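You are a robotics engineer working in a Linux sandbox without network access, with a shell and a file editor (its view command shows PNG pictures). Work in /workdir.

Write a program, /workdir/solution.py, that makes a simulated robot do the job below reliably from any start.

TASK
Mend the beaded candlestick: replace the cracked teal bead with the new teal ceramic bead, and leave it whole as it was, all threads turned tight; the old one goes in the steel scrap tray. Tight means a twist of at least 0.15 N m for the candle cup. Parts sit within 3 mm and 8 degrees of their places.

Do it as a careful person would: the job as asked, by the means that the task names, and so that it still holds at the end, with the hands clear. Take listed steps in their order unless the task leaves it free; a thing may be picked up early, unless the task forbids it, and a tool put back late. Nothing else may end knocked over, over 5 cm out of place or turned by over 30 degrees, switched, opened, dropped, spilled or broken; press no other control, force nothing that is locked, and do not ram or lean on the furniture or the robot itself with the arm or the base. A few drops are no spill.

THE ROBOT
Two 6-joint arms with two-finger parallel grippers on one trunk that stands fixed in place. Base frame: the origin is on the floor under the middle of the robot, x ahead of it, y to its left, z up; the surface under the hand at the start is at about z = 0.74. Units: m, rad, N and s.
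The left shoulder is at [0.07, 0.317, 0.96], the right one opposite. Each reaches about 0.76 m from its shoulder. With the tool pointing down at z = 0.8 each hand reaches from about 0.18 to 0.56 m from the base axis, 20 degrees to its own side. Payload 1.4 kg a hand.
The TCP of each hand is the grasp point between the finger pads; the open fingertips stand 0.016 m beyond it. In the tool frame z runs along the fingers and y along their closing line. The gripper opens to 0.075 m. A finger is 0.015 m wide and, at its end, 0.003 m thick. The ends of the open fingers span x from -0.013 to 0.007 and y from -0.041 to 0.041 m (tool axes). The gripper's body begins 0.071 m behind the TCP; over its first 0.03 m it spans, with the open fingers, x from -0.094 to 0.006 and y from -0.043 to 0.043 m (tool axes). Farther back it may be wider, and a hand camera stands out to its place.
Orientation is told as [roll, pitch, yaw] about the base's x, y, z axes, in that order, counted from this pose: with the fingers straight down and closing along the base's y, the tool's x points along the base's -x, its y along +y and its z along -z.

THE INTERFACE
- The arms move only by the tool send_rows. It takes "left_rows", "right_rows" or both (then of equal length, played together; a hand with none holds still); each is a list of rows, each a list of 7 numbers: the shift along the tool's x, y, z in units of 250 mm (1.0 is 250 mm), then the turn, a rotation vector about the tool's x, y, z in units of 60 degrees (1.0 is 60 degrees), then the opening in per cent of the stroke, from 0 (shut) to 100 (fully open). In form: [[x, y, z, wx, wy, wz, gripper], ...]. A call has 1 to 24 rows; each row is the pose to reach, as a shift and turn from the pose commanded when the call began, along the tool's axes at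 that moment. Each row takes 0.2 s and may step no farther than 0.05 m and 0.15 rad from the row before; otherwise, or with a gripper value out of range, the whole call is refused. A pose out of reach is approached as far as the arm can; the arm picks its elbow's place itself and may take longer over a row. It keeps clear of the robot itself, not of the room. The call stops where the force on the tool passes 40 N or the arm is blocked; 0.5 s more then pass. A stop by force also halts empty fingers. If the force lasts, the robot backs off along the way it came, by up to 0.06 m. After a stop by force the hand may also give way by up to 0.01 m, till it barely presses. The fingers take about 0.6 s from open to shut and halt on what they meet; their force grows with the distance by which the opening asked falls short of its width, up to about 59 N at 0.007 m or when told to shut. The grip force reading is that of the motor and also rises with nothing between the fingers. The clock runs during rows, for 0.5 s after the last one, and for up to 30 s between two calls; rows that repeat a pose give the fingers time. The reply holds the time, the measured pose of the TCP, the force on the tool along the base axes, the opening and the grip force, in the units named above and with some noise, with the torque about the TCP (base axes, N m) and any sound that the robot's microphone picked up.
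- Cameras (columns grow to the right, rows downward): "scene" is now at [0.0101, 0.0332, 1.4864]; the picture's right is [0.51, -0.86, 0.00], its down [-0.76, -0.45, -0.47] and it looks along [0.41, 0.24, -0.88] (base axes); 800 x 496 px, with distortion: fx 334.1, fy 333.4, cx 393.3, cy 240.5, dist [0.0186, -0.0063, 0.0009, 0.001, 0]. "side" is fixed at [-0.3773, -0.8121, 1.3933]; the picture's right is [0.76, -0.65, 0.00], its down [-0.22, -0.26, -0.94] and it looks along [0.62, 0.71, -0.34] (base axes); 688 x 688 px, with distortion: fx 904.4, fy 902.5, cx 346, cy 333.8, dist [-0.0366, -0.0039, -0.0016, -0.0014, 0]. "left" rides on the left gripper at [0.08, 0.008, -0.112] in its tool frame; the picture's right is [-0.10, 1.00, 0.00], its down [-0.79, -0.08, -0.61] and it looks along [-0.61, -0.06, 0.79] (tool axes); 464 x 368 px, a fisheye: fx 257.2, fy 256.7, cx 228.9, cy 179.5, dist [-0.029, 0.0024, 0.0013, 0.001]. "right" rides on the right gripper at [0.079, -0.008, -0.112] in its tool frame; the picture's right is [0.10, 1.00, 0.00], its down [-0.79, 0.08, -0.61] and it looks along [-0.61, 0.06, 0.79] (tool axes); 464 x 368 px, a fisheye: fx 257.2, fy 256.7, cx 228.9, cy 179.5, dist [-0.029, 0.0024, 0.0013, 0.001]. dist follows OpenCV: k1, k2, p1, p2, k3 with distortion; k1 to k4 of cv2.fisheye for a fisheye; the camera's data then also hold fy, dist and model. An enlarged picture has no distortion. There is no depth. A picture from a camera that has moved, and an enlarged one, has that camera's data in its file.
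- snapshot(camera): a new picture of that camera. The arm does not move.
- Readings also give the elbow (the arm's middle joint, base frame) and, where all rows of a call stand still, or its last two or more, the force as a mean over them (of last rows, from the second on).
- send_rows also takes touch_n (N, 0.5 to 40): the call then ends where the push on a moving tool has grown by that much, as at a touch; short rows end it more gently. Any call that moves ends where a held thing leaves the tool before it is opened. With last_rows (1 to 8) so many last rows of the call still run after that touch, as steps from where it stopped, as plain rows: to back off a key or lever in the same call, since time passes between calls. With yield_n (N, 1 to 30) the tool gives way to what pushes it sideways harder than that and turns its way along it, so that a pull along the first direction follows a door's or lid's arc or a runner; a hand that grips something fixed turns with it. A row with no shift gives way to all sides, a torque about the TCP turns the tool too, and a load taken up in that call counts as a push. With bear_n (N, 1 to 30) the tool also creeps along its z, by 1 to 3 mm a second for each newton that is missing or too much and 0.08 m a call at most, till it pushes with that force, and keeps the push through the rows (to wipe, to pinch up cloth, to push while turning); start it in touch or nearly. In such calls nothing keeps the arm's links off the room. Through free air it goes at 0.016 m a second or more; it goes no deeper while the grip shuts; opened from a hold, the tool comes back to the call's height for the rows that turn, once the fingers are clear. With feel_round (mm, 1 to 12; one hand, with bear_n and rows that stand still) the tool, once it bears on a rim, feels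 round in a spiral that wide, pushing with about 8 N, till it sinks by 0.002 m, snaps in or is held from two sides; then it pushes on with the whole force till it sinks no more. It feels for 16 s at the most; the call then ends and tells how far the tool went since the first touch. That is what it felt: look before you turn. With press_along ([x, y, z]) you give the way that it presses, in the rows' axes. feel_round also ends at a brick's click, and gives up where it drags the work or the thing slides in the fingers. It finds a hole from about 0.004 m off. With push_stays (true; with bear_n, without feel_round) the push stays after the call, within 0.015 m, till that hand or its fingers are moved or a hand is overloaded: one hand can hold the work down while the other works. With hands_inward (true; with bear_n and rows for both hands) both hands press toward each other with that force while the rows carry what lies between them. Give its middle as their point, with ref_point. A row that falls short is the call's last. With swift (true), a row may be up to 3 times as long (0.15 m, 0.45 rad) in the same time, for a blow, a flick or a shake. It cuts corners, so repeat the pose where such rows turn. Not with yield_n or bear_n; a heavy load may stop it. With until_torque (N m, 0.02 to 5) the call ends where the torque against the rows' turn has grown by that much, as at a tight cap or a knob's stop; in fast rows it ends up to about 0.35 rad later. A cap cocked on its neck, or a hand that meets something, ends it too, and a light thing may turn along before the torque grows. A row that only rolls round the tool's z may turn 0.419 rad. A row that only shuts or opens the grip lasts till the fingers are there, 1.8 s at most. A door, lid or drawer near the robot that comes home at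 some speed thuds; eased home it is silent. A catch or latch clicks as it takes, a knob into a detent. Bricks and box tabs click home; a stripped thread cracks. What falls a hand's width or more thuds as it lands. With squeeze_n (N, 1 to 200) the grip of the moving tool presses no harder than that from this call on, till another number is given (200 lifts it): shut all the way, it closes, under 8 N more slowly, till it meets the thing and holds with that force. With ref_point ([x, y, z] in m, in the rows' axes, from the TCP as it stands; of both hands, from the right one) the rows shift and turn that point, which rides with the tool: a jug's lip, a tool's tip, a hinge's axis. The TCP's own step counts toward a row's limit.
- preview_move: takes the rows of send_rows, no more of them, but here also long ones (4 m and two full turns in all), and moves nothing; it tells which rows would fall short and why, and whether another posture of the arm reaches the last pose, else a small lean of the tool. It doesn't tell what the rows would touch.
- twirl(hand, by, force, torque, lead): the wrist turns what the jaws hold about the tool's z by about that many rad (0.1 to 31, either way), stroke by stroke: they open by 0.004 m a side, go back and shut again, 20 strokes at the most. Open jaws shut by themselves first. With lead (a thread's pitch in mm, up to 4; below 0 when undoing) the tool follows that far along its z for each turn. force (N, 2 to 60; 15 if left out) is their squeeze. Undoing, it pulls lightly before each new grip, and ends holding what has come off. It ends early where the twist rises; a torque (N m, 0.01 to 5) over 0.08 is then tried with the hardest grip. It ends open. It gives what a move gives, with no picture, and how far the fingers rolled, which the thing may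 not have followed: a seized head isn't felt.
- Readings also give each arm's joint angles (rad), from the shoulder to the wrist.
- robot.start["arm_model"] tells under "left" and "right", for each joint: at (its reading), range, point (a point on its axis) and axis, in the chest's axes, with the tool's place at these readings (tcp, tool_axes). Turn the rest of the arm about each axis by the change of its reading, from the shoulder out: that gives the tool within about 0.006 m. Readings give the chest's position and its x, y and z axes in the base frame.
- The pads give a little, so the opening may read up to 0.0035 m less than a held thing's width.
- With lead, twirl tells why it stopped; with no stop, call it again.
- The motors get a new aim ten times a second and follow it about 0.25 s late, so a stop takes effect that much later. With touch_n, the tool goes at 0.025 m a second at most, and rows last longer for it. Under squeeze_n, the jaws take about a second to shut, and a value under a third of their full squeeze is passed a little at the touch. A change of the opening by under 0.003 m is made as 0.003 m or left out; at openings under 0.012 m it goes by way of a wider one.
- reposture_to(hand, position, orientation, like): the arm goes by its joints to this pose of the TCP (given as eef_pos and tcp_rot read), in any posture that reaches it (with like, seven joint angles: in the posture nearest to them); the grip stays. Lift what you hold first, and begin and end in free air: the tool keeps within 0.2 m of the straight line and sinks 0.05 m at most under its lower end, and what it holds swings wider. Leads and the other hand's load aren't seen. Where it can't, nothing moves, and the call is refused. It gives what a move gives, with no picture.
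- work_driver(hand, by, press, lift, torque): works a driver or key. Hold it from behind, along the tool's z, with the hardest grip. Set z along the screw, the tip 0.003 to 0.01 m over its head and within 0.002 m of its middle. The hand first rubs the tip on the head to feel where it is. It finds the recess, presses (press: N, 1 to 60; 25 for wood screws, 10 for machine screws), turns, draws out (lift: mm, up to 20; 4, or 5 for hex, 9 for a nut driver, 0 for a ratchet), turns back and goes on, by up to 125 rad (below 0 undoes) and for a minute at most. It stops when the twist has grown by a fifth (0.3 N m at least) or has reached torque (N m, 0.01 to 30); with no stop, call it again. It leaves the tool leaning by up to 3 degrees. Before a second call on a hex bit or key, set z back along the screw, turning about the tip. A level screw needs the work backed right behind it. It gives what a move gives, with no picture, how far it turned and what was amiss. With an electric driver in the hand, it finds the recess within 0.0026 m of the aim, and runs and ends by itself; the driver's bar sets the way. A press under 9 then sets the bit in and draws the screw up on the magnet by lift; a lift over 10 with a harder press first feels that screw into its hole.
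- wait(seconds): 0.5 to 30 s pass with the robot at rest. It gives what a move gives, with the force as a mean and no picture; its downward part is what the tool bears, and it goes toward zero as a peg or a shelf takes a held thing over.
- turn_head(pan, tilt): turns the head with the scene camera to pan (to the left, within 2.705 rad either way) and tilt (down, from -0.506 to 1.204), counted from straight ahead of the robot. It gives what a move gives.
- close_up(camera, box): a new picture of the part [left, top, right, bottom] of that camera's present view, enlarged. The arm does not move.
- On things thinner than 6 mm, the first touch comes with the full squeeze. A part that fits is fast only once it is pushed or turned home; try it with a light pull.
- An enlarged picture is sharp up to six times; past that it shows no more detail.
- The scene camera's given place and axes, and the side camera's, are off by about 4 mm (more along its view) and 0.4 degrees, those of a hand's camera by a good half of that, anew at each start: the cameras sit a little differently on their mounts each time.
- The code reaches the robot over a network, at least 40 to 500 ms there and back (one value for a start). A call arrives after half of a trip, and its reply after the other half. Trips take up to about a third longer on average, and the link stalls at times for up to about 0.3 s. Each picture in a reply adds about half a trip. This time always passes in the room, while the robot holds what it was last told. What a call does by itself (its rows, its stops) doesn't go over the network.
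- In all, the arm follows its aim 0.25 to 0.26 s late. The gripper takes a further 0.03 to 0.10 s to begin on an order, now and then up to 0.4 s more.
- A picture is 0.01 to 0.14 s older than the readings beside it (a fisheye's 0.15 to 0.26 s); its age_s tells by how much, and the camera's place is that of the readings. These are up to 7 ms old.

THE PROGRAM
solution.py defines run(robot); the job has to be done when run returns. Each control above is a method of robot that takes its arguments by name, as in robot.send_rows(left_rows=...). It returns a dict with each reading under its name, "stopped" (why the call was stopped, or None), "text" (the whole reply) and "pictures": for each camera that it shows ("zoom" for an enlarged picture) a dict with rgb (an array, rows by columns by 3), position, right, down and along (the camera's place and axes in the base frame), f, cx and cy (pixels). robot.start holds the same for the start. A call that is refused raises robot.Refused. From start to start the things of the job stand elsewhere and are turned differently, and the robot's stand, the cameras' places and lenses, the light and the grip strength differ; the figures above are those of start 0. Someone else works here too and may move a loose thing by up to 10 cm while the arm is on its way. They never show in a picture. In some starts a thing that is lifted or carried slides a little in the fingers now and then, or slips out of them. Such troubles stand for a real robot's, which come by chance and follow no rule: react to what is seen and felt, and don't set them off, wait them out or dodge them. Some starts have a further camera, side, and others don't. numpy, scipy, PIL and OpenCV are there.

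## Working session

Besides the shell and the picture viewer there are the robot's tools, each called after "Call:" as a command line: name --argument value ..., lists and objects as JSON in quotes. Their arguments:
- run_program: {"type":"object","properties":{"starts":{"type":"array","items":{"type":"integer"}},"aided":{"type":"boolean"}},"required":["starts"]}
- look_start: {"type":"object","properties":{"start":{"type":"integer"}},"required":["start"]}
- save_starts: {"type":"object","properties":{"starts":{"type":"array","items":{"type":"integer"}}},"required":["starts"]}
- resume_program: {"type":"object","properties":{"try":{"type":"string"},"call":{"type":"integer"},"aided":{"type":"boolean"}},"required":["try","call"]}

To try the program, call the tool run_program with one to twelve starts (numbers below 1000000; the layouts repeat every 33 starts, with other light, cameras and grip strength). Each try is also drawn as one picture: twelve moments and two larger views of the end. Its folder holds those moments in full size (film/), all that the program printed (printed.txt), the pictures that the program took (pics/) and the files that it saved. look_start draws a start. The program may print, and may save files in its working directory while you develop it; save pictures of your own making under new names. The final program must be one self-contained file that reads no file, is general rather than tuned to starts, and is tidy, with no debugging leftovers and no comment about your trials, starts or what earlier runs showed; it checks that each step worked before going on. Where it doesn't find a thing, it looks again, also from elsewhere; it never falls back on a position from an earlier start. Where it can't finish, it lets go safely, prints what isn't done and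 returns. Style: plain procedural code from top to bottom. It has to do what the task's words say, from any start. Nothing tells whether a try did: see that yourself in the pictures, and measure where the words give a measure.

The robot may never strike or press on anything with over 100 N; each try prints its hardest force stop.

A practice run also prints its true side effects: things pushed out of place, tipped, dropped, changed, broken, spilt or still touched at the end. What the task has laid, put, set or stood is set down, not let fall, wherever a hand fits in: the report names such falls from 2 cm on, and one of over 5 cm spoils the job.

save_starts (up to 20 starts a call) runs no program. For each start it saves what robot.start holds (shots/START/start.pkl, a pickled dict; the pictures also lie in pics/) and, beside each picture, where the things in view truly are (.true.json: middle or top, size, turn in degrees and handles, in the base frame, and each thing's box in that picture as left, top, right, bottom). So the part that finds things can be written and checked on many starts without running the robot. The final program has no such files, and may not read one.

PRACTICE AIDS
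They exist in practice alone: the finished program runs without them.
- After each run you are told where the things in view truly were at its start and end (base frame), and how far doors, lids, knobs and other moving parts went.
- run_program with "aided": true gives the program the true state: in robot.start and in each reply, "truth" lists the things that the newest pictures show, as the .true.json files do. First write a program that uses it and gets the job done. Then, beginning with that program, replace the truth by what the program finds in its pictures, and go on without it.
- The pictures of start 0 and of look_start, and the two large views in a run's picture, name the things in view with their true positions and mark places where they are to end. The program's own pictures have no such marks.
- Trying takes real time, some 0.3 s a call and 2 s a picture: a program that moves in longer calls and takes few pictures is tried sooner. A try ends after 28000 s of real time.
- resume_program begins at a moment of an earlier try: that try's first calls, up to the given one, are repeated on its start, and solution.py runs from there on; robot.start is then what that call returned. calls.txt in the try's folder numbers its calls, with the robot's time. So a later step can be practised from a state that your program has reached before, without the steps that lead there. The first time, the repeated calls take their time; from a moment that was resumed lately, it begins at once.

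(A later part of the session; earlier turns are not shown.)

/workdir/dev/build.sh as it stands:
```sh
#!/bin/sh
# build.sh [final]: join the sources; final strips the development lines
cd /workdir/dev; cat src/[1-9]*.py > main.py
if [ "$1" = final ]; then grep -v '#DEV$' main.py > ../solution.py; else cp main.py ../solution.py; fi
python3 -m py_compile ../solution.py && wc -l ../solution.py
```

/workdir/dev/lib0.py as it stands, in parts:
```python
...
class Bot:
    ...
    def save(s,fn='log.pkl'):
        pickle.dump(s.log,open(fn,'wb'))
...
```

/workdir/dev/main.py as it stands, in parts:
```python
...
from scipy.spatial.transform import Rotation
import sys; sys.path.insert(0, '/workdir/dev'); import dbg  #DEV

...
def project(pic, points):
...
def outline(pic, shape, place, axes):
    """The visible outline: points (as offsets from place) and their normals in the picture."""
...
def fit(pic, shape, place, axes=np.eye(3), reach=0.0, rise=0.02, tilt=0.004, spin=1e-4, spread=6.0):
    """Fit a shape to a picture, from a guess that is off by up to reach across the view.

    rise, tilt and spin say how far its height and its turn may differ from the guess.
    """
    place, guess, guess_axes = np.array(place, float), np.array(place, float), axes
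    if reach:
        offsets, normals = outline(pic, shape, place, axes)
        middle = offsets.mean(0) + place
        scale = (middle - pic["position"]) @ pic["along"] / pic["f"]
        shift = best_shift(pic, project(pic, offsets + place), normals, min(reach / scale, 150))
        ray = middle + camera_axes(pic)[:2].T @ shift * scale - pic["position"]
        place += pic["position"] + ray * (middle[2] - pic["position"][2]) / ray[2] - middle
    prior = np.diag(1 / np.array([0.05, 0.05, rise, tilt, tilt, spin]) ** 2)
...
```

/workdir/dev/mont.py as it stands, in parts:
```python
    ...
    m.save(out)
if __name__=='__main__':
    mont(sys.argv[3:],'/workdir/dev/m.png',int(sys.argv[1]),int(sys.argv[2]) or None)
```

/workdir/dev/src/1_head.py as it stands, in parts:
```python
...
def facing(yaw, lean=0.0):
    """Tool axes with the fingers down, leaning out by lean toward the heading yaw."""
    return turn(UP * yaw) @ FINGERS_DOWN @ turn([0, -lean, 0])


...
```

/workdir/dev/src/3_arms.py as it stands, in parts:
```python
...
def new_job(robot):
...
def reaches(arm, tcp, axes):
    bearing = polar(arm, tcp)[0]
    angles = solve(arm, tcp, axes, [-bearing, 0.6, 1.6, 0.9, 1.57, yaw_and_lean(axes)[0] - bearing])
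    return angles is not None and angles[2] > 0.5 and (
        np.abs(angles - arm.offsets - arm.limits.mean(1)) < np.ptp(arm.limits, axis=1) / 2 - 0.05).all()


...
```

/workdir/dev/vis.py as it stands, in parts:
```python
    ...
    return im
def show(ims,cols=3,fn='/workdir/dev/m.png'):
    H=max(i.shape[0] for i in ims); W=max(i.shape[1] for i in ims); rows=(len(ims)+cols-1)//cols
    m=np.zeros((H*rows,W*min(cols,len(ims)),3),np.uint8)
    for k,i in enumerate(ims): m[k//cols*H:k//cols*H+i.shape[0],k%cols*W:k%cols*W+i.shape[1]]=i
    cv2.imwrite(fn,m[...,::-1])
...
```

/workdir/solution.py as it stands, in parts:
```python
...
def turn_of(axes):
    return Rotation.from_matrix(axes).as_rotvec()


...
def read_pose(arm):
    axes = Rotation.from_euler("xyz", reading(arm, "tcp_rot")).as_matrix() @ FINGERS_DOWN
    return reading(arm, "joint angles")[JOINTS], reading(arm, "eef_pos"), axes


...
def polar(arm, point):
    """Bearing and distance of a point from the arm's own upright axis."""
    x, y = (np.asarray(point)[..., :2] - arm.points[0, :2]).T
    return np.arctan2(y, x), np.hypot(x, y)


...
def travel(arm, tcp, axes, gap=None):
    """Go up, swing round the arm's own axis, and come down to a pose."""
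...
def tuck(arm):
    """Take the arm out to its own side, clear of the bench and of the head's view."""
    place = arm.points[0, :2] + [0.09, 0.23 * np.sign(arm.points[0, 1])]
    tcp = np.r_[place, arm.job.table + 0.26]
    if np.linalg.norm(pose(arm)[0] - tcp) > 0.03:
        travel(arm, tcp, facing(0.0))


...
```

```bash
cd /workdir; F='grep -a -v ^left_\|^right_\|^chest\|^t:\|^left.joints\|^right.joints'; for s in 5 9 6 28; do echo "START $s"; $F runs/018_start$s/log.txt | grep -a -m1 -B7 -A3 "MISHAP" | cut -c1-250; done; grep -a -m1 -A22 "e\[.*\] a.*" /dev/null; grep -a -B22 -m1 MISHAP runs/018_start6/log.txt | head -24 | cut -c1-300; grep -a "   tray" runs/018_start*/log.txt; tail -12 runs/018_start28/log.txt
```

```text
START 5
   is new score 0.73 colour 1.00
== shift stick [447. 182. 740.] [435. 215. 740.]
    #8 t18 l p[446.3 179.8 957.2] e[-1.  -2.5  2.2] a0.3 y-17 F[-7  2 -2] Tz0.05 g75.0/0   
      TRUE steel scrap tray [ 0.59 -0.05  0.75] tilt 0 yaw -90.0
tips [ 0.9 -1.7 -5.1] 0.85
calib [0. 0. 0. 0. 0. 0.] [-0.9  1.6  5. ] [-0.02  0.03 -0.01] [447.3 182.3 740. ] rms 0.41
whole [438.5 194.2 738. ] [-0.13 -0.04] 0.32
!! MISHAP the candlestick is not where it was
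    #11 t21 l p[447.4 180.2 950.5] e[1.1 0.4 0.5] a0.1 y-17 F[ 1 -1  1] Tz-0.02 g75.0/0   
    #12 t26 l p[146.8 530.8 999.7] e[-3.1  0.8 -0.3] a0.4 y0 F[1 2 2] Tz-0.04 g75.0/0   
survey real 22 cpu 2
START 9
      TRUE red melon bead [0.341 0.036 0.853] tilt 0 yaw -13.0
      TRUE white ceramic bead [0.341 0.036 0.874] tilt 0 yaw -13.0
      TRUE candle cup [0.341 0.036 0.902] tilt 0 yaw -13.0
      TRUE cracked teal bead [0.341 0.036 0.814] tilt 0 yaw -13.0
whole [336.3  61.4 733.9] [ 2.42 -3.8 ] 0.67
    #23 t43 l p[343.4  51.9 950.9] e[ 1.  -0.1  2.4] a0.3 y-41 F[-2  2 -1] Tz0.03 g74.6/0   
whole [336.8  61.3 737.8] [0.73 0.26] 0.35
!! MISHAP the candlestick is not where it was
    #25 t45 l p[342.6  52.6 949.4] e[-0.8  0.7 -0.6] a0.2 y-41 F[-2  2 -1] Tz0.02 g74.6/0   
    #26 t51 l p[153.7 529.5 994.5] e[ 3.6 -0.6 -5.5] a0.3 y-0 F[1 1 0] Tz0.00 g74.6/0   
survey real 55 cpu 4
START 6
tips [-6.8  2.9  6. ] 0.75
calib [0. 0. 0. 0. 0. 0.] [ 6.7 -2.8 -5.9] [0.03 0.03 0.02] [407.5 140.4 740.1] rms 0.74
   at [216.5  17.6 741.5] [-0.1 -0. ]
   is old score 0.64 colour 0.95
    #173 t321 r p[217.2  18.  822.7] e[ 0.7  0.4 -0.6] a0.2 y85 F[-2 -3  0] Tz0.03 g61.1/0   
    #174 t322 r p[216.2  17.9 814.3] e[-0.3  0.3 37.3] a0.3 y85 F[ 0 -3  1] Tz0.00 g61.1/0   
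right hand out of reach, approached as far as the arm can: row 1 (row 1: the arm
!! MISHAP the hand fell short of its aim
    #175 t328 r p[ 299.2 -439.2  985.5] e[ 0.8  2.7 -0.3] a0.5 y24 F[ 3 -1  1] Tz-0.07 g61.1/0   
    #176 t330 r p[ 149.1 -531.4 1000.5] e[-0.9 -1.6  0.4] a0.0 y0 F[ 0 -3  1] Tz0.02 g61.1/0   
survey real 409 cpu 11
START 28
    #256 t439 r p[393.  -40.7 761.3] e[-0.5 -0.5 -1.3] a0.1 y38 F[1 0 0] Tz-0.04 g55.1/0   
    #257 t440 r p[392.1 -40.4 811.7] e[ 0.8 -1.3 -1.3] a0.2 y38 F[ 0 -1 -2] Tz-0.01 g55.1/0   
== pick old [390. -40. 740.] [0.67 0.  ]
    #258 t443 r p[389.4 -37.8 823.5] e[-0.6  2.2  0.2] a0.1 y38 F[-2 -2  1] Tz0.01 g61.3/0   
      TRUE cracked teal bead [ 0.39  -0.11   0.755] tilt 0 yaw -122.0
   at [366.  -49.5 738.3] [-0. -0.]
   is old score 0.08 colour 0.00
!! MISHAP the old part is not where it was
    #260 t450 r p[ 196.1 -524.8  993.4] e[ 1.1 -1.1 -1.8] a0.3 y4 F[ 2 -2  1] Tz-0.03 g61.3/0   
    #261 t451 r p[ 150.8 -530.5 1000.8] e[ 0.8 -0.6  1. ] a0.1 y-0 F[ 0  1 -1] Tz0.00 g61.3/0   
survey real 513 cpu 14
   at [216.5  17.6 741.5] [-0.1 -0. ]
   is old score 0.64 colour 0.95
    #173 t321 r p[217.2  18.  822.7] e[ 0.7  0.4 -0.6] a0.2 y85 F[-2 -3  0] Tz0.03 g61.1/0   
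    #174 t322 r p[216.2  17.9 814.3] e[-0.3  0.3 37.3] a0.3 y85 F[ 0 -3  1] Tz0.00 g61.1/0   
t: 322.2
left_eef_pos: [0.1552, 0.5311, 0.9992]
left_tcp_rot: [-0.005, -0.02, -0.043]
left_wrist_force: [0.9, 0.9, 0.9]
left_wrist_torque: [0.02, -0.03, -0.02]
left_finger_gap: 0.0551
left_finger_force: 0.2
left_joint angles: [-1.038, -0.017, 0.0, 1.765, 1.391, 1.552, -1.082]
left_elbow: [0.068, 0.3131, 1.2238]
right_eef_pos: [0.2162, 0.0179, 0.8143]
right_tcp_rot: [0.004, 0.002, 1.48]
right_wrist_force: [0.0, -2.6, 0.6]
right_wrist_torque: [-0.06, 0.01, 0.0]
right_finger_gap: 0.0611
right_finger_force: 0.0
right_joint angles: [1.154, 0.623, 0.0, 1.684, 0.838, 1.569, -0.328]
right_elbow: [0.131, -0.1411, 1.1739]
right hand out of reach, approached as far as the arm can: row 1 (row 1: the arm
!! MISHAP the hand fell short of its aim
runs/018_start13/log.txt:   tray [542.9 -41.4 739.3] 0.32
runs/018_start13/log.txt:   tray [543.  -41.2 738.3] 0.33
runs/018_start13/log.txt:   tray [543.2 -41.6 737.8] 0.34
runs/018_start25/log.txt:   tray [ 301.7 -315.2  735. ] 0.64
runs/018_start27/log.txt:   tray [ 548.1 -204.   731.5] 0.82
runs/018_start4/log.txt:   tray [448.5 -52.8 733.4] 0.60
runs/018_start7/log.txt:   tray [528.3 -28.7 741.5] 0.32
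runs/018_start7/log.txt:   tray [530.4 -28.4 740.2] 0.32
runs/018_start7/log.txt:   tray [529.6 -28.5 741. ] 0.32
runs/018_start7/log.txt:   tray [528.9 -28.5 740.8] 0.33
runs/018_start7/log.txt:   tray [529.7 -29.  740.9] 0.32
runs/018_start7/log.txt:   tray [530.5 -30.5 741. ] 0.31
runs/018_start7/log.txt:   tray [529.2 -28.3 740.6] 0.32
spot cup [440.2 340.4 739.2] 2
   is cup score 0.65 colour 1.00
spot white [382.7 133.5 739.6] 4
   is white score 0.77 colour 1.00
spot red [395.  428.3 739.7] 1
   is red score 0.72 colour 0.97
spot spacer [436.5 235.1 739.8] 1
   is spacer score 0.28 colour 0.10
spot old [ 383.9 -105.2  739.3] 2
   is old score 0.69 colour 0.82
!! STUCK the candlestick, the tray or a loose part is nowhere to be seen
survey real 564 cpu 18
```

```bash
cd /workdir; cat > dev/showfit.py <<'EOF'
"""showfit.py run:call[:k] ... -> dev/m.png with guess (red) and result (green) outlines"""
import sys,pickle,cv2,numpy as np
sys.path.insert(0,'/workdir/dev')
import main as M
from PIL import Image
def load(run):
    out=[]
    with open('/workdir/runs/%s/fits.pkl'%run,'rb') as f:
        while True:
            try: out.append(pickle.load(f))
            except Exception: break
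    return out
def pic_of(run,rec):
    import glob
    c=glob.glob('/workdir/runs/%s/pics/%03d_*.png'%(run,rec['call']+1))
    p=dict(rec['pic']); p['rgb']=np.array(Image.open(c[0]).convert('RGB')); return p
if __name__=='__main__':
    tiles=[]; cache={}
    for a in sys.argv[1:]:
        run,call=a.split(':')[:2]; call=int(call)
        recs=[r for r in cache.setdefault(run,None) or load(run) if r['call']==call]
        if not recs: print('none',a); continue
        p=pic_of(run,recs[0]); im=p['rgb'].copy()
        for r in recs:
            o,_=M.outline(p,r['shape'],r['guess'],r['guess_axes'])
            for u,v in M.project(p,o+r['guess'])[::2]: cv2.circle(im,(int(u),int(v)),0,(255,0,0),-1)
            for (u,v),w in zip(r['pixels'],r['worth']): cv2.circle(im,(int(u),int(v)),1,(0,255,0) if w>0.4 else (255,0,255),-1)
        im=cv2.resize(im,(464,464)); cv2.putText(im,a+' '+' '.join('%.2f'%r['score'] for r in recs),(4,14),0,0.45,(255,255,0),1); tiles.append(im)
    n=min(4,len(tiles)); tiles+=[np.zeros_like(tiles[0])]*(-len(tiles)%n)
    Image.fromarray(np.vstack([np.hstack(tiles[i:i+n]) for i in range(0,len(tiles),n)])).save('/workdir/dev/m.png')
EOF
grep -a -B2 -m1 "   tray" runs/018_start7/log.txt runs/018_start13/log.txt runs/018_start27/log.txt runs/018_start4/log.txt | grep -a '#' | cut -c1-80; ls runs/018_start25/pics | tail -12; ls runs/018_start5/pics | sed -n '9,24p'; tail -20 runs/018_start25/log.txt
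```

```text
runs/018_start7/log.txt-    #179 t348 r p[ 412.7 -105.5  947.3] e[-1.4 -2.2 -1.9
runs/018_start13/log.txt-    #186 t352 r p[ 421.2 -120.3  949. ] e[-0.7 -2.3 -0.
runs/018_start27/log.txt-    #179 t325 r p[ 456.9 -220.1  949.9] e[ 0.6 -2.5 -0.
runs/018_start4/log.txt-    #148 t268 l p[359.   28.4 950.3] e[-1.9 -0.4  1.3] a
239_zoom.json
239_zoom.png
240_zoom.json
240_zoom.png
241_zoom.json
241_zoom.png
242_left.json
242_left.png
243_right.json
243_right.png
245_scene.json
245_scene.png
005_scene.json
005_scene.png
006_zoom.json
006_zoom.png
007_zoom.json
007_zoom.png
008_zoom.json
008_zoom.png
011_zoom.json
011_zoom.png
012_zoom.json
012_zoom.png
017_scene.json
017_scene.png
018_zoom.json
018_zoom.png
   is red score 0.69 colour 0.97
spot spacer [ 432.2 -352.2  740.6] 8
   is spacer score 0.79 colour 0.91
spot new [544.2 -30.9 740.1] 1
   is new score 0.35 colour 0.91
survey real 479 cpu 13
spot stick [ 400.7 -142.5  736.8] 0.61 0.67 1
spot tray [ 310.3 -315.3  740.4] 50.0 0.88
spot cup [306.1 -86.  738.9] 10
   is cup score 0.65 colour 1.00
spot white [ 426.4 -247.5  740.2] 5
   is white score 0.72 colour 0.99
spot red [378.8 -27.1 739.8] 1
   is red score 0.68 colour 0.99
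spot spacer [ 429.3 -351.5  740.4] 10
   is spacer score 0.79 colour 0.86
spot new [540.5 -29.5 740.3] 1
   is new score 0.23 colour 0.90
!! STUCK the candlestick, the tray or a loose part is nowhere to be seen
survey real 499 cpu 14
```

```bash
cd /workdir; python3 - <<'EOF'
import sys; sys.path.insert(0,'/workdir/dev')
import showfit as S
for r in ['018_start25','018_start5','018_start9']:
    print(r,[(x['call'],round(x['score'],2)) for x in S.load(r)][(-8 if r.endswith('25') else 0):][:16])
EOF
python3 dev/showfit.py 018_start5:10 018_start9:22 018_start9:24 018_start7:180 018_start13:187 018_start27:180 018_start4:149 018_start25:207
```

```text
018_start25 [(197, np.float64(0.35)), (199, np.float64(0.61)), (200, np.float64(0.67)), (201, np.float64(0.65)), (202, np.float64(0.72)), (203, np.float64(0.68)), (204, np.float64(0.79)), (205, np.float64(0.23))]
018_start5 [(4, np.float64(0.6)), (4, np.float64(0.59)), (5, np.float64(0.7)), (6, np.float64(0.38)), (7, np.float64(0.73)), (9, np.float64(0.85)), (10, np.float64(0.31)), (10, np.float64(0.32)), (14, np.float64(0.59)), (14, np.float64(0.59)), (15, np.float64(0.7)), (16, np.float64(0.73)), (18, np.float64(0.25)), (18, np.float64(0.26)), (22, np.float64(0.6)), (22, np.float64(0.6))]
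018_start9 [(4, np.float64(0.62)), (4, np.float64(0.17)), (4, np.float64(0.62)), (5, np.float64(0.7)), (6, np.float64(0.43)), (7, np.float64(0.75)), (10, np.float64(0.85)), (11, np.float64(0.63)), (11, np.float64(0.63)), (13, np.float64(0.64)), (13, np.float64(0.64)), (22, np.float64(0.67)), (22, np.float64(0.67)), (24, np.float64(0.34)), (24, np.float64(0.35)), (28, np.float64(0.67))]Traceback (most recent call last):
  File "/workdir/dev/showfit.py", line 23, in <module>
    p=pic_of(run,recs[0]); im=p['rgb'].copy()
  File "/workdir/dev/showfit.py", line 16, in pic_of
    p=dict(rec['pic']); p['rgb']=np.array(Image.open(c[0]).convert('RGB')); return p
                                                     ~^^^
IndexError: list index out of range
```

```bash
cd /workdir; head -14 runs/018_start5/calls.txt; python3 - <<'EOF'
p='/workdir/dev/showfit.py'; s=open(p).read()
s=s.replace("""    c=glob.glob('/workdir/runs/%s/pics/%03d_*.png'%(run,rec['call']+1))
""","""    calls=[l.split() for l in open('/workdir/runs/%s/calls.txt'%run) if l[0].isdigit()]
    k=sum(c[3] in('close_up','snapshot') for c in calls[:rec['call']])
    c=sorted([f for f in glob.glob('/workdir/runs/%s/pics/*.png'%run) if '/000_' not in f],key=lambda f:int(f.split('/')[-1].split('_')[0]))[k-1:]
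""")
open(p,'w').write(s)
EOF
python3 dev/showfit.py 018_start5:10 018_start9:22 018_start9:24 018_start7:180 018_start13:187 018_start27:180 018_start4:149 018_start25:197
```

```text
1 4.2 s send_rows
2 8.7 s send_rows
3 10.1 s turn_head
4 10.7 s snapshot
5 11.8 s close_up
6 12.9 s close_up
7 13.7 s close_up
8 18.4 s send_rows
9 19.0 s close_up
10 19.7 s close_up
11 21.0 s send_rows
12 25.5 s send_rows
13 26.6 s turn_head
14 27.3 s snapshot
```

View /workdir/dev/m.png

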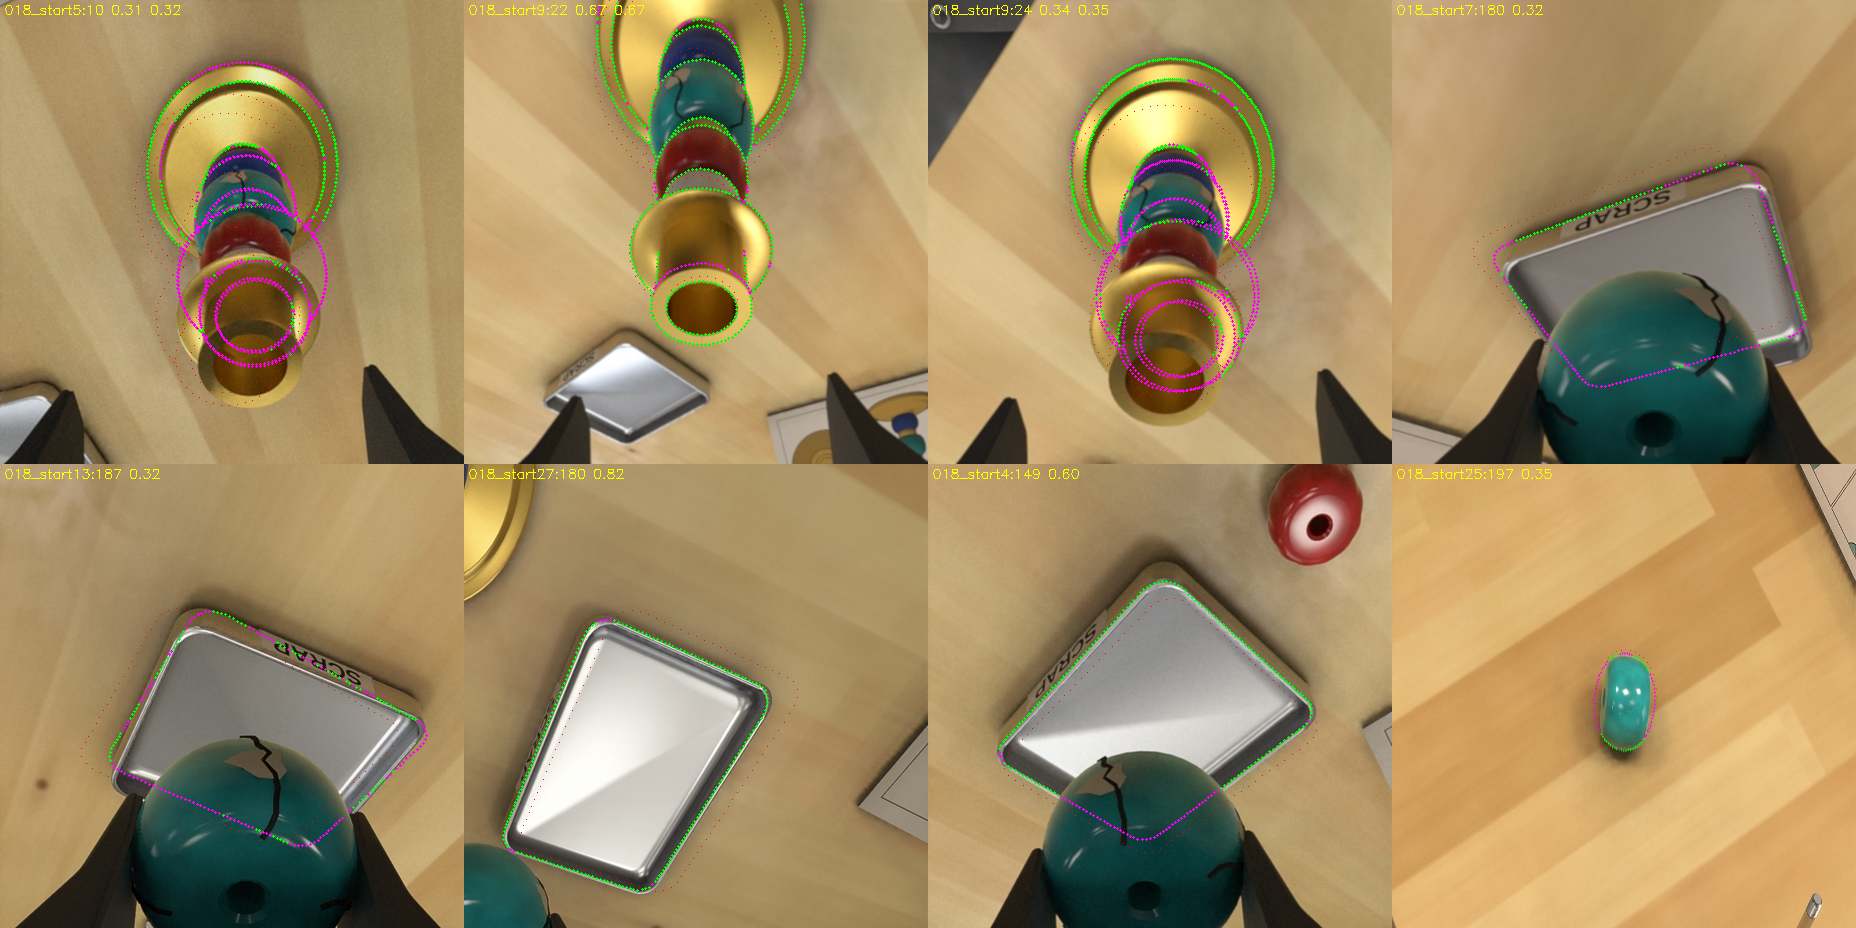

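```bash
cd /workdir; python3 - <<'EOF'
import re,glob,numpy as np
for f in sorted(glob.glob('runs/01[78]_start*/log.txt')):
    for l in open(f,errors='ignore'):
        m=re.match(r'\s+held (\w+) \[(.*?)\] was \[(.*?)\] tilt \[(.*?)\]',l)
        if m:
            a,b,t=[np.array(m.group(i).split(),float) for i in (2,3,4)]
            if np.linalg.norm(a-b)>3: print(f[5:16],l.strip())
EOF
grep -a -B8 -m1 MISHAP runs/018_start27/log.txt | cut -c1-200
python3 - <<'EOF'
import sys,pickle,numpy as np,types
sys.path.insert(0,'/workdir/dev'); import main as M
st=pickle.load(open('/workdir/shots/1/start.pkl','rb'))
job=M.new_job(types.SimpleNamespace(start=st)); arm=job.arms[0]
print(arm.limits)
for z in (.765,.825,.95):
  print('z',z)
  for lean in (-.6,-.3,0,.3,.6,.75):
    out=[]
    for tw in (0,.4,.8,1.2,1.55,1.9):
        ok=[r for r in np.arange(.15,.75,.01) if M.reaches(arm,np.r_[.06+r,.3,z],M.facing(tw,lean))]
        out.append('%.2f-%.2f'%(min(ok),max(ok)) if ok else '   --    ')
    print('  lean %5.2f'%lean,*out)
EOF
```

```text
018_start28 held red [ 5.5  2.8 22.3] was [-1.2 -0.  18.3] tilt [ 0.1 -0.9]
   is cup score 0.66 colour 1.00
    #32 t58 r p[ 398.1 -112.9  921.6] e[-0.8  1.9  3. ] a0.4 y-75 F[-1  0  2] Tz0.01 g75.0/0   
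   stick [ 398.1 -112.8  739.5] 0.75
   top cup [ -0.25   0.16 142.91] expected 142.8
   is cup score 0.69 colour 1.00
    #34 t59 r p[ 397.9 -113.2  911.9] e[ 0.  -0.6 -1.6] a0.4 y-74 F[1 0 1] Tz-0.03 g75.0/0   
    #35 t61 r p[ 398.1 -113.2  910.7] e[ 0.2  0.  -1.1] a0.6 y-74 F[-5 -3  0] Tz0.05 g43.7/45 {'squeeze_n': 50}  
    #36 t62 r p[ 398.4 -113.7  910.9] e[ 0.3 -0.5  0.2] a0.1 y-74 F[2 0 0] Tz-0.01 g49.8/0   
!! MISHAP the fingers missed the cup part
[[-2.5831  3.0194]
 [-1.5359  2.0595]
 [ 0.0349  3.0543]
 [-1.5359  1.5359]
 [ 0.0349  3.1067]
 [-2.0595  2.0595]]
z 0.765
  lean -0.60 0.15-0.32 0.15-0.33 0.15-0.37 0.15-0.43 0.15-0.49 0.15-0.56
  lean -0.30 0.15-0.41 0.15-0.42 0.15-0.44 0.15-0.47 0.15-0.51 0.15-0.55
  lean  0.00 0.15-0.48 0.15-0.48 0.15-0.49 0.15-0.51 0.15-0.52 0.15-0.54
  lean  0.30 0.15-0.55 0.15-0.55 0.15-0.55 0.15-0.54 0.15-0.52 0.15-0.51
  lean  0.60 0.22-0.63 0.21-0.62 0.17-0.59 0.15-0.56 0.15-0.52    --    
  lean  0.75 0.25-0.66 0.24-0.65 0.18-0.62 0.15-0.57 0.23-0.51    --    
z 0.825
  lean -0.60 0.15-0.29 0.15-0.30 0.15-0.34 0.15-0.41 0.15-0.49 0.15-0.56
  lean -0.30 0.15-0.39 0.15-0.40 0.15-0.42 0.15-0.47 0.15-0.51 0.15-0.55
  lean  0.00 0.15-0.47 0.15-0.48 0.15-0.48 0.15-0.50 0.15-0.51 0.15-0.53
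  lean  0.30 0.15-0.54 0.15-0.54 0.15-0.54 0.15-0.53 0.15-0.52 0.15-0.50
  lean  0.60 0.17-0.62 0.15-0.61 0.15-0.59 0.15-0.55 0.15-0.51    --    
  lean  0.75 0.22-0.65 0.20-0.64 0.15-0.61 0.15-0.56 0.23-0.50    --    
z 0.95
  lean -0.60    --        --        --     0.15-0.27 0.15-0.41 0.15-0.53
  lean -0.30 0.15-0.26 0.15-0.27 0.15-0.31 0.15-0.37 0.15-0.44 0.15-0.50
  lean  0.00 0.15-0.40 0.15-0.41 0.15-0.41 0.15-0.43 0.15-0.44 0.15-0.46
  lean  0.30 0.15-0.50 0.15-0.50 0.15-0.49 0.15-0.47 0.15-0.44 0.15-0.40
  lean  0.60 0.15-0.58 0.15-0.57 0.15-0.55 0.15-0.51 0.15-0.42    --    
  lean  0.75 0.15-0.62 0.15-0.61 0.15-0.57 0.15-0.52 0.23-0.40    --    
```

```bash
cd /workdir; cat > dev/x_prev.py <<'EOF'


def run(robot):
    job = new_job(robot)
    for a in job.arms: tuck(a)
    arm = job.arms[1]
    travel(arm, np.array([0.36, -0.1, 0.95]), facing(0.3))
    first = True
    for y in (0.0, -0.15, -0.3):
      for z in (0.762, 0.82):
        out = []
        for tw in (-1.55, -0.8, 0, 0.8, 1.55):
            _, start, tool = read_pose(arm)
            xs = np.arange(0.36, 0.17, -0.01)
            yaw = polar(arm, [0.25, y])[0] + tw
            rows = [[*(tool.T @ (np.array([x, y, z]) - start) / 0.25), *(turn_of(tool.T @ facing(yaw)) / (np.pi / 3)), 80] for x in xs]
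            r = robot.preview_move(right_rows=np.round(rows, 5).tolist())
            dbg.log(y, z, 'yaw %.2f' % yaw, [l[:330] for l in r['text'].split('\n') if not l.startswith(('left_', 'right_', 'chest', 'head', 't:'))])
EOF
dev/build.sh; cat dev/x_prev.py >> solution.py
```

```text
1331 ../solution.py
```

Call:
run_program --starts '[6]' --aided true

```text
start 6: the program ran to its end; ended at 22 s after 34 calls; force stops 0; side effects: none; picture: runs/019_start6/film.png
truly, at the start (base frame, m): candlestick foot middle [0.411, 0.102, 0.817], turned -101.0 degrees; blue ceramic bead middle [0.411, 0.102, 0.774], turned -101.0 degrees; brass spacer middle [0.411, 0.102, 0.793], turned -101.0 degrees; teal ceramic bead middle [0.304, 0.103, 0.755], turned 142.0 degrees; brass spacer middle [0.411, 0.102, 0.836], turned -101.0 degrees; red melon bead middle [0.411, 0.102, 0.853], turned -101.0 degrees; white ceramic bead middle [0.411, 0.102, 0.874], turned -101.0 degrees; candle cup middle [0.411, 0.102, 0.902], turned -101.0 degrees; cracked teal bead middle [0.411, 0.102, 0.814], turned -101.0 degrees; w scrap tray top [0.44, -0.15, 0.744], turned -90.0 degrees; steel scrap tray middle [0.44, -0.15, 0.75], turned -90.0 degrees; leaflet middle [0.69, 0.171, 0.873], turned -86.0 degrees
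truly, at the end (base frame, m): candlestick foot middle [0.411, 0.102, 0.817], turned -101.0 degrees; blue ceramic bead middle [0.411, 0.102, 0.774], turned -101.0 degrees; brass spacer middle [0.411, 0.102, 0.793], turned -101.0 degrees; teal ceramic bead middle [0.304, 0.103, 0.755], turned 142.0 degrees; brass spacer middle [0.411, 0.102, 0.836], turned -101.0 degrees; red melon bead middle [0.411, 0.102, 0.853], turned -101.0 degrees; white ceramic bead middle [0.411, 0.102, 0.874], turned -101.0 degrees; candle cup middle [0.411, 0.102, 0.902], turned -101.0 degrees; cracked teal bead middle [0.411, 0.102, 0.814], turned -101.0 degrees; w scrap tray top [0.44, -0.15, 0.744], turned -90.0 degrees; steel scrap tray middle [0.44, -0.15, 0.75], turned -90.0 degrees; leaflet middle [0.69, 0.171, 0.873], turned -86.0 degrees
```

```bash
cd /workdir; ls; ls dev dev/src; cat dev/build.sh; grep -a -v '^$' runs/019_start6/log.txt | tail -60
```

```text
__pycache__
dev
pics
runs
shots
solution.py
start0
dev:
P1.pkl
__pycache__
bad.py
build.sh
c.png
cal.pkl
cal2.pkl
core.py
dbg.py
e1.py
e10.py
e11.py
e12.py
e2.py
e3.py
e4.py
e5.py
e6.py
e7.py
e8.py
e9.py
fit2.pkl
fit4.pkl
fit6.pkl
hdr.py
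lib0.py
m.png
m0.png
m1.png
m2.png
main.py
mont.py
shapes.py
showfit.py
src
src_v1
st3.pkl
st4.pkl
summ.py
summ.txt
summ2.py
t1.py
t10.py
t11.py
t12.py
t13.py
t14.py
t2.py
t3.py
t4.py
t4b.py
t5.py
t6.py
t7.py
t8.py
t9.py
vis.py
x_prev.py
x_survey.py

dev/src:
1_head.py
2_vision.py
3_arms.py
4_bench.py
5_steps.py
#!/bin/sh
# build.sh [final]: join the sources; final strips the development lines
cd /workdir/dev; cat src/[1-9]*.py > main.py
if [ "$1" = final ]; then grep -v '#DEV$' main.py > ../solution.py; else cp main.py ../solution.py; fi
python3 -m py_compile ../solution.py && wc -l ../solution.py
    #1 t5 l p[ 148.8  531.1 1000.9] e[-1.2  0.9  0.9] a0.4 y-0 F[0 1 0] Tz-0.01 g74.9/0   
    #2 t10 r p[ 147.7 -530.2  998.4] e[-2.3 -0.4 -1.6] a0.3 y-0 F[ 0 -2  1] Tz-0.02 g74.9/0   
    #3 t11 r p[ 149.5 -530.3  999.7] e[-0.5 -0.5 -0.3] a0.3 y0 F[-1  2 -1] Tz0.01 g74.9/0   
    #4 t17 r p[362.9 -99.1 959.2] e[2.9 0.9 9.2] a1.0 y17 F[-1 -1  0] Tz0.02 g74.9/0   
0.0 0.762 yaw -0.54 ["right hand would fall short: row 18, 19 (row 18: the arm would meet the robot's body; short by 0.012 m and 0.0 rad; no clear posture reaches the last pose from here)"]
0.0 0.762 yaw 0.21 ["right hand would fall short: row 19 (row 19: the arm would meet the robot's body; short by 0.005 m and 0.0 rad; no clear posture reaches the last pose from here; it does with the tool turned by [-0.227, 0.14, 0.0] rad about the base axes)"]
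0.0 0.762 yaw 1.01 ["right hand would fall short: row 16, 17, 18, 19 (row 16: the arm would meet the robot's body; short by 0.011 m and 0.0 rad; no clear posture reaches the last pose from here)"]
0.0 0.762 yaw 1.81 ["right hand would fall short: row 13, 14, 15, 16, 17, 18, 19 (row 13: the arm would meet the robot's body; short by 0.008 m and 0.0 rad; no clear posture reaches the last pose from here)"]
0.0 0.762 yaw 2.56 ["right hand would fall short: row 10, 11, 12, 13, 14, 15, 16, 17, 18, 19 (row 10: the arm would meet the robot's body; short by 0.007 m and 0.0 rad; no clear posture reaches the last pose from here)"]
0.0 0.82 yaw -0.54 ["right hand would fall short: row 18, 19 (row 18: the arm would meet the robot's body; short by 0.009 m and 0.0 rad; no clear posture reaches the last pose from here)"]
0.0 0.82 yaw 0.21 ['every row is in reach']
0.0 0.82 yaw 1.01 ["right hand would fall short: row 16, 17, 18, 19 (row 16: the arm would meet the robot's body; short by 0.006 m and 0.0 rad; no clear posture reaches the last pose from here)"]
0.0 0.82 yaw 1.81 ["right hand would fall short: row 14, 15, 16, 17, 18, 19 (row 14: the arm would meet the robot's body; short by 0.004 m and 0.0 rad; no clear posture reaches the last pose from here)"]
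0.0 0.82 yaw 2.56 ["right hand would fall short: row 13, 14, 15, 16, 17, 18, 19 (row 13: the arm would meet the robot's body; short by 0.006 m and 0.0 rad; no clear posture reaches the last pose from here)"]
-0.15 0.762 yaw -0.88 ["right hand would fall short: row 16, 17, 18, 19 (row 16: the arm would meet the robot's body; short by 0.007 m and 0.0 rad; no clear posture reaches the last pose from here)"]
-0.15 0.762 yaw -0.13 ['every row is in reach']
-0.15 0.762 yaw 0.67 ["right hand would fall short: row 17, 18, 19 (row 17: the arm would meet the robot's body; short by 0.008 m and 0.0 rad; no clear posture reaches the last pose from here)"]
-0.15 0.762 yaw 1.47 ["right hand would fall short: row 15, 16, 17, 18, 19 (row 15: the arm would meet the robot's body; short by 0.008 m and 0.0 rad; no clear posture reaches the last pose from here)"]
-0.15 0.762 yaw 2.22 ["right hand would fall short: row 11, 12, 13, 14, 15, 16, 17, 18, 19 (row 11: the arm would meet the robot's body; short by 0.011 m and 0.0 rad; no clear posture reaches the last pose from here)"]
-0.15 0.82 yaw -0.88 ["right hand would fall short: row 17, 18, 19 (row 17: the arm would meet the robot's body; short by 0.012 m and 0.0 rad; no clear posture reaches the last pose from here)"]
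-0.15 0.82 yaw -0.13 ['every row is in reach']
-0.15 0.82 yaw 0.67 ["right hand would fall short: row 17, 18, 19 (row 17: the arm would meet the robot's body; short by 0.005 m and 0.0 rad; no clear posture reaches the last pose from here)"]
-0.15 0.82 yaw 1.47 ["right hand would fall short: row 16, 17, 18, 19 (row 16: the arm would meet the robot's body; short by 0.012 m and 0.0 rad; no clear posture reaches the last pose from here)"]
-0.15 0.82 yaw 2.22 ["right hand would fall short: row 13, 14, 15, 16, 17, 18, 19 (row 13: the arm would meet the robot's body; short by 0.004 m and 0.0 rad; no clear posture reaches the last pose from here)"]
-0.3 0.762 yaw -1.55 ["right hand would fall short: row 15, 16, 17, 18, 19 (row 15: the arm would meet the robot's body; short by 0.008 m and 0.0 rad; no clear posture reaches the last pose from here)"]
-0.3 0.762 yaw -0.80 ["right hand would fall short: row 17, 18, 19 (row 17: the arm would meet the robot's body; short by 0.013 m and 0.0 rad; no clear posture reaches the last pose from here)"]
-0.3 0.762 yaw -0.00 ["right hand would fall short: row 17, 18, 19 (row 17: the arm would meet the robot's body; short by 0.006 m and 0.0 rad; no clear posture reaches the last pose from here; it does with the tool turned by [-0.192, 0.192, 0.0] rad about the base axes)"]
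-0.3 0.762 yaw 0.80 ["right hand would fall short: row 16, 17, 18, 19 (row 16: the arm would meet the robot's body; short by 0.004 m and 0.0 rad; no clear posture reaches the last pose from here)"]
-0.3 0.762 yaw 1.55 ["right hand would fall short: row 15, 16, 17, 18, 19 (row 15: the arm would meet the robot's body; short by 0.008 m and 0.0 rad; no clear posture reaches the last pose from here)"]
-0.3 0.82 yaw -1.55 ["right hand would fall short: row 16, 17, 18, 19 (row 16: the arm would meet the robot's body; short by 0.011 m and 0.0 rad; no clear posture reaches the last pose from here)"]
-0.3 0.82 yaw -0.80 ["right hand would fall short: row 17, 18, 19 (row 17: the arm would meet the robot's body; short by 0.009 m and 0.0 rad; no clear posture reaches the last pose from here)"]
-0.3 0.82 yaw -0.00 ["right hand would fall short: row 15, 16, 17, 18, 19 (row 15: the arm would meet the robot's body; short by 0.008 m and 0.0 rad; no clear posture reaches the last pose from here; it does with the tool turned by [-0.367, 0.367, 0.0] rad about the base axes)"]
-0.3 0.82 yaw 0.80 ["right hand would fall short: row 17, 18, 19 (row 17: the arm would meet the robot's body; short by 0.008 m and 0.0 rad; no clear posture reaches the last pose from here)"]
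-0.3 0.82 yaw 1.55 ["right hand would fall short: row 16, 17, 18, 19 (row 16: the arm would meet the robot's body; short by 0.011 m and 0.0 rad; no clear posture reaches the last pose from here)"]
```

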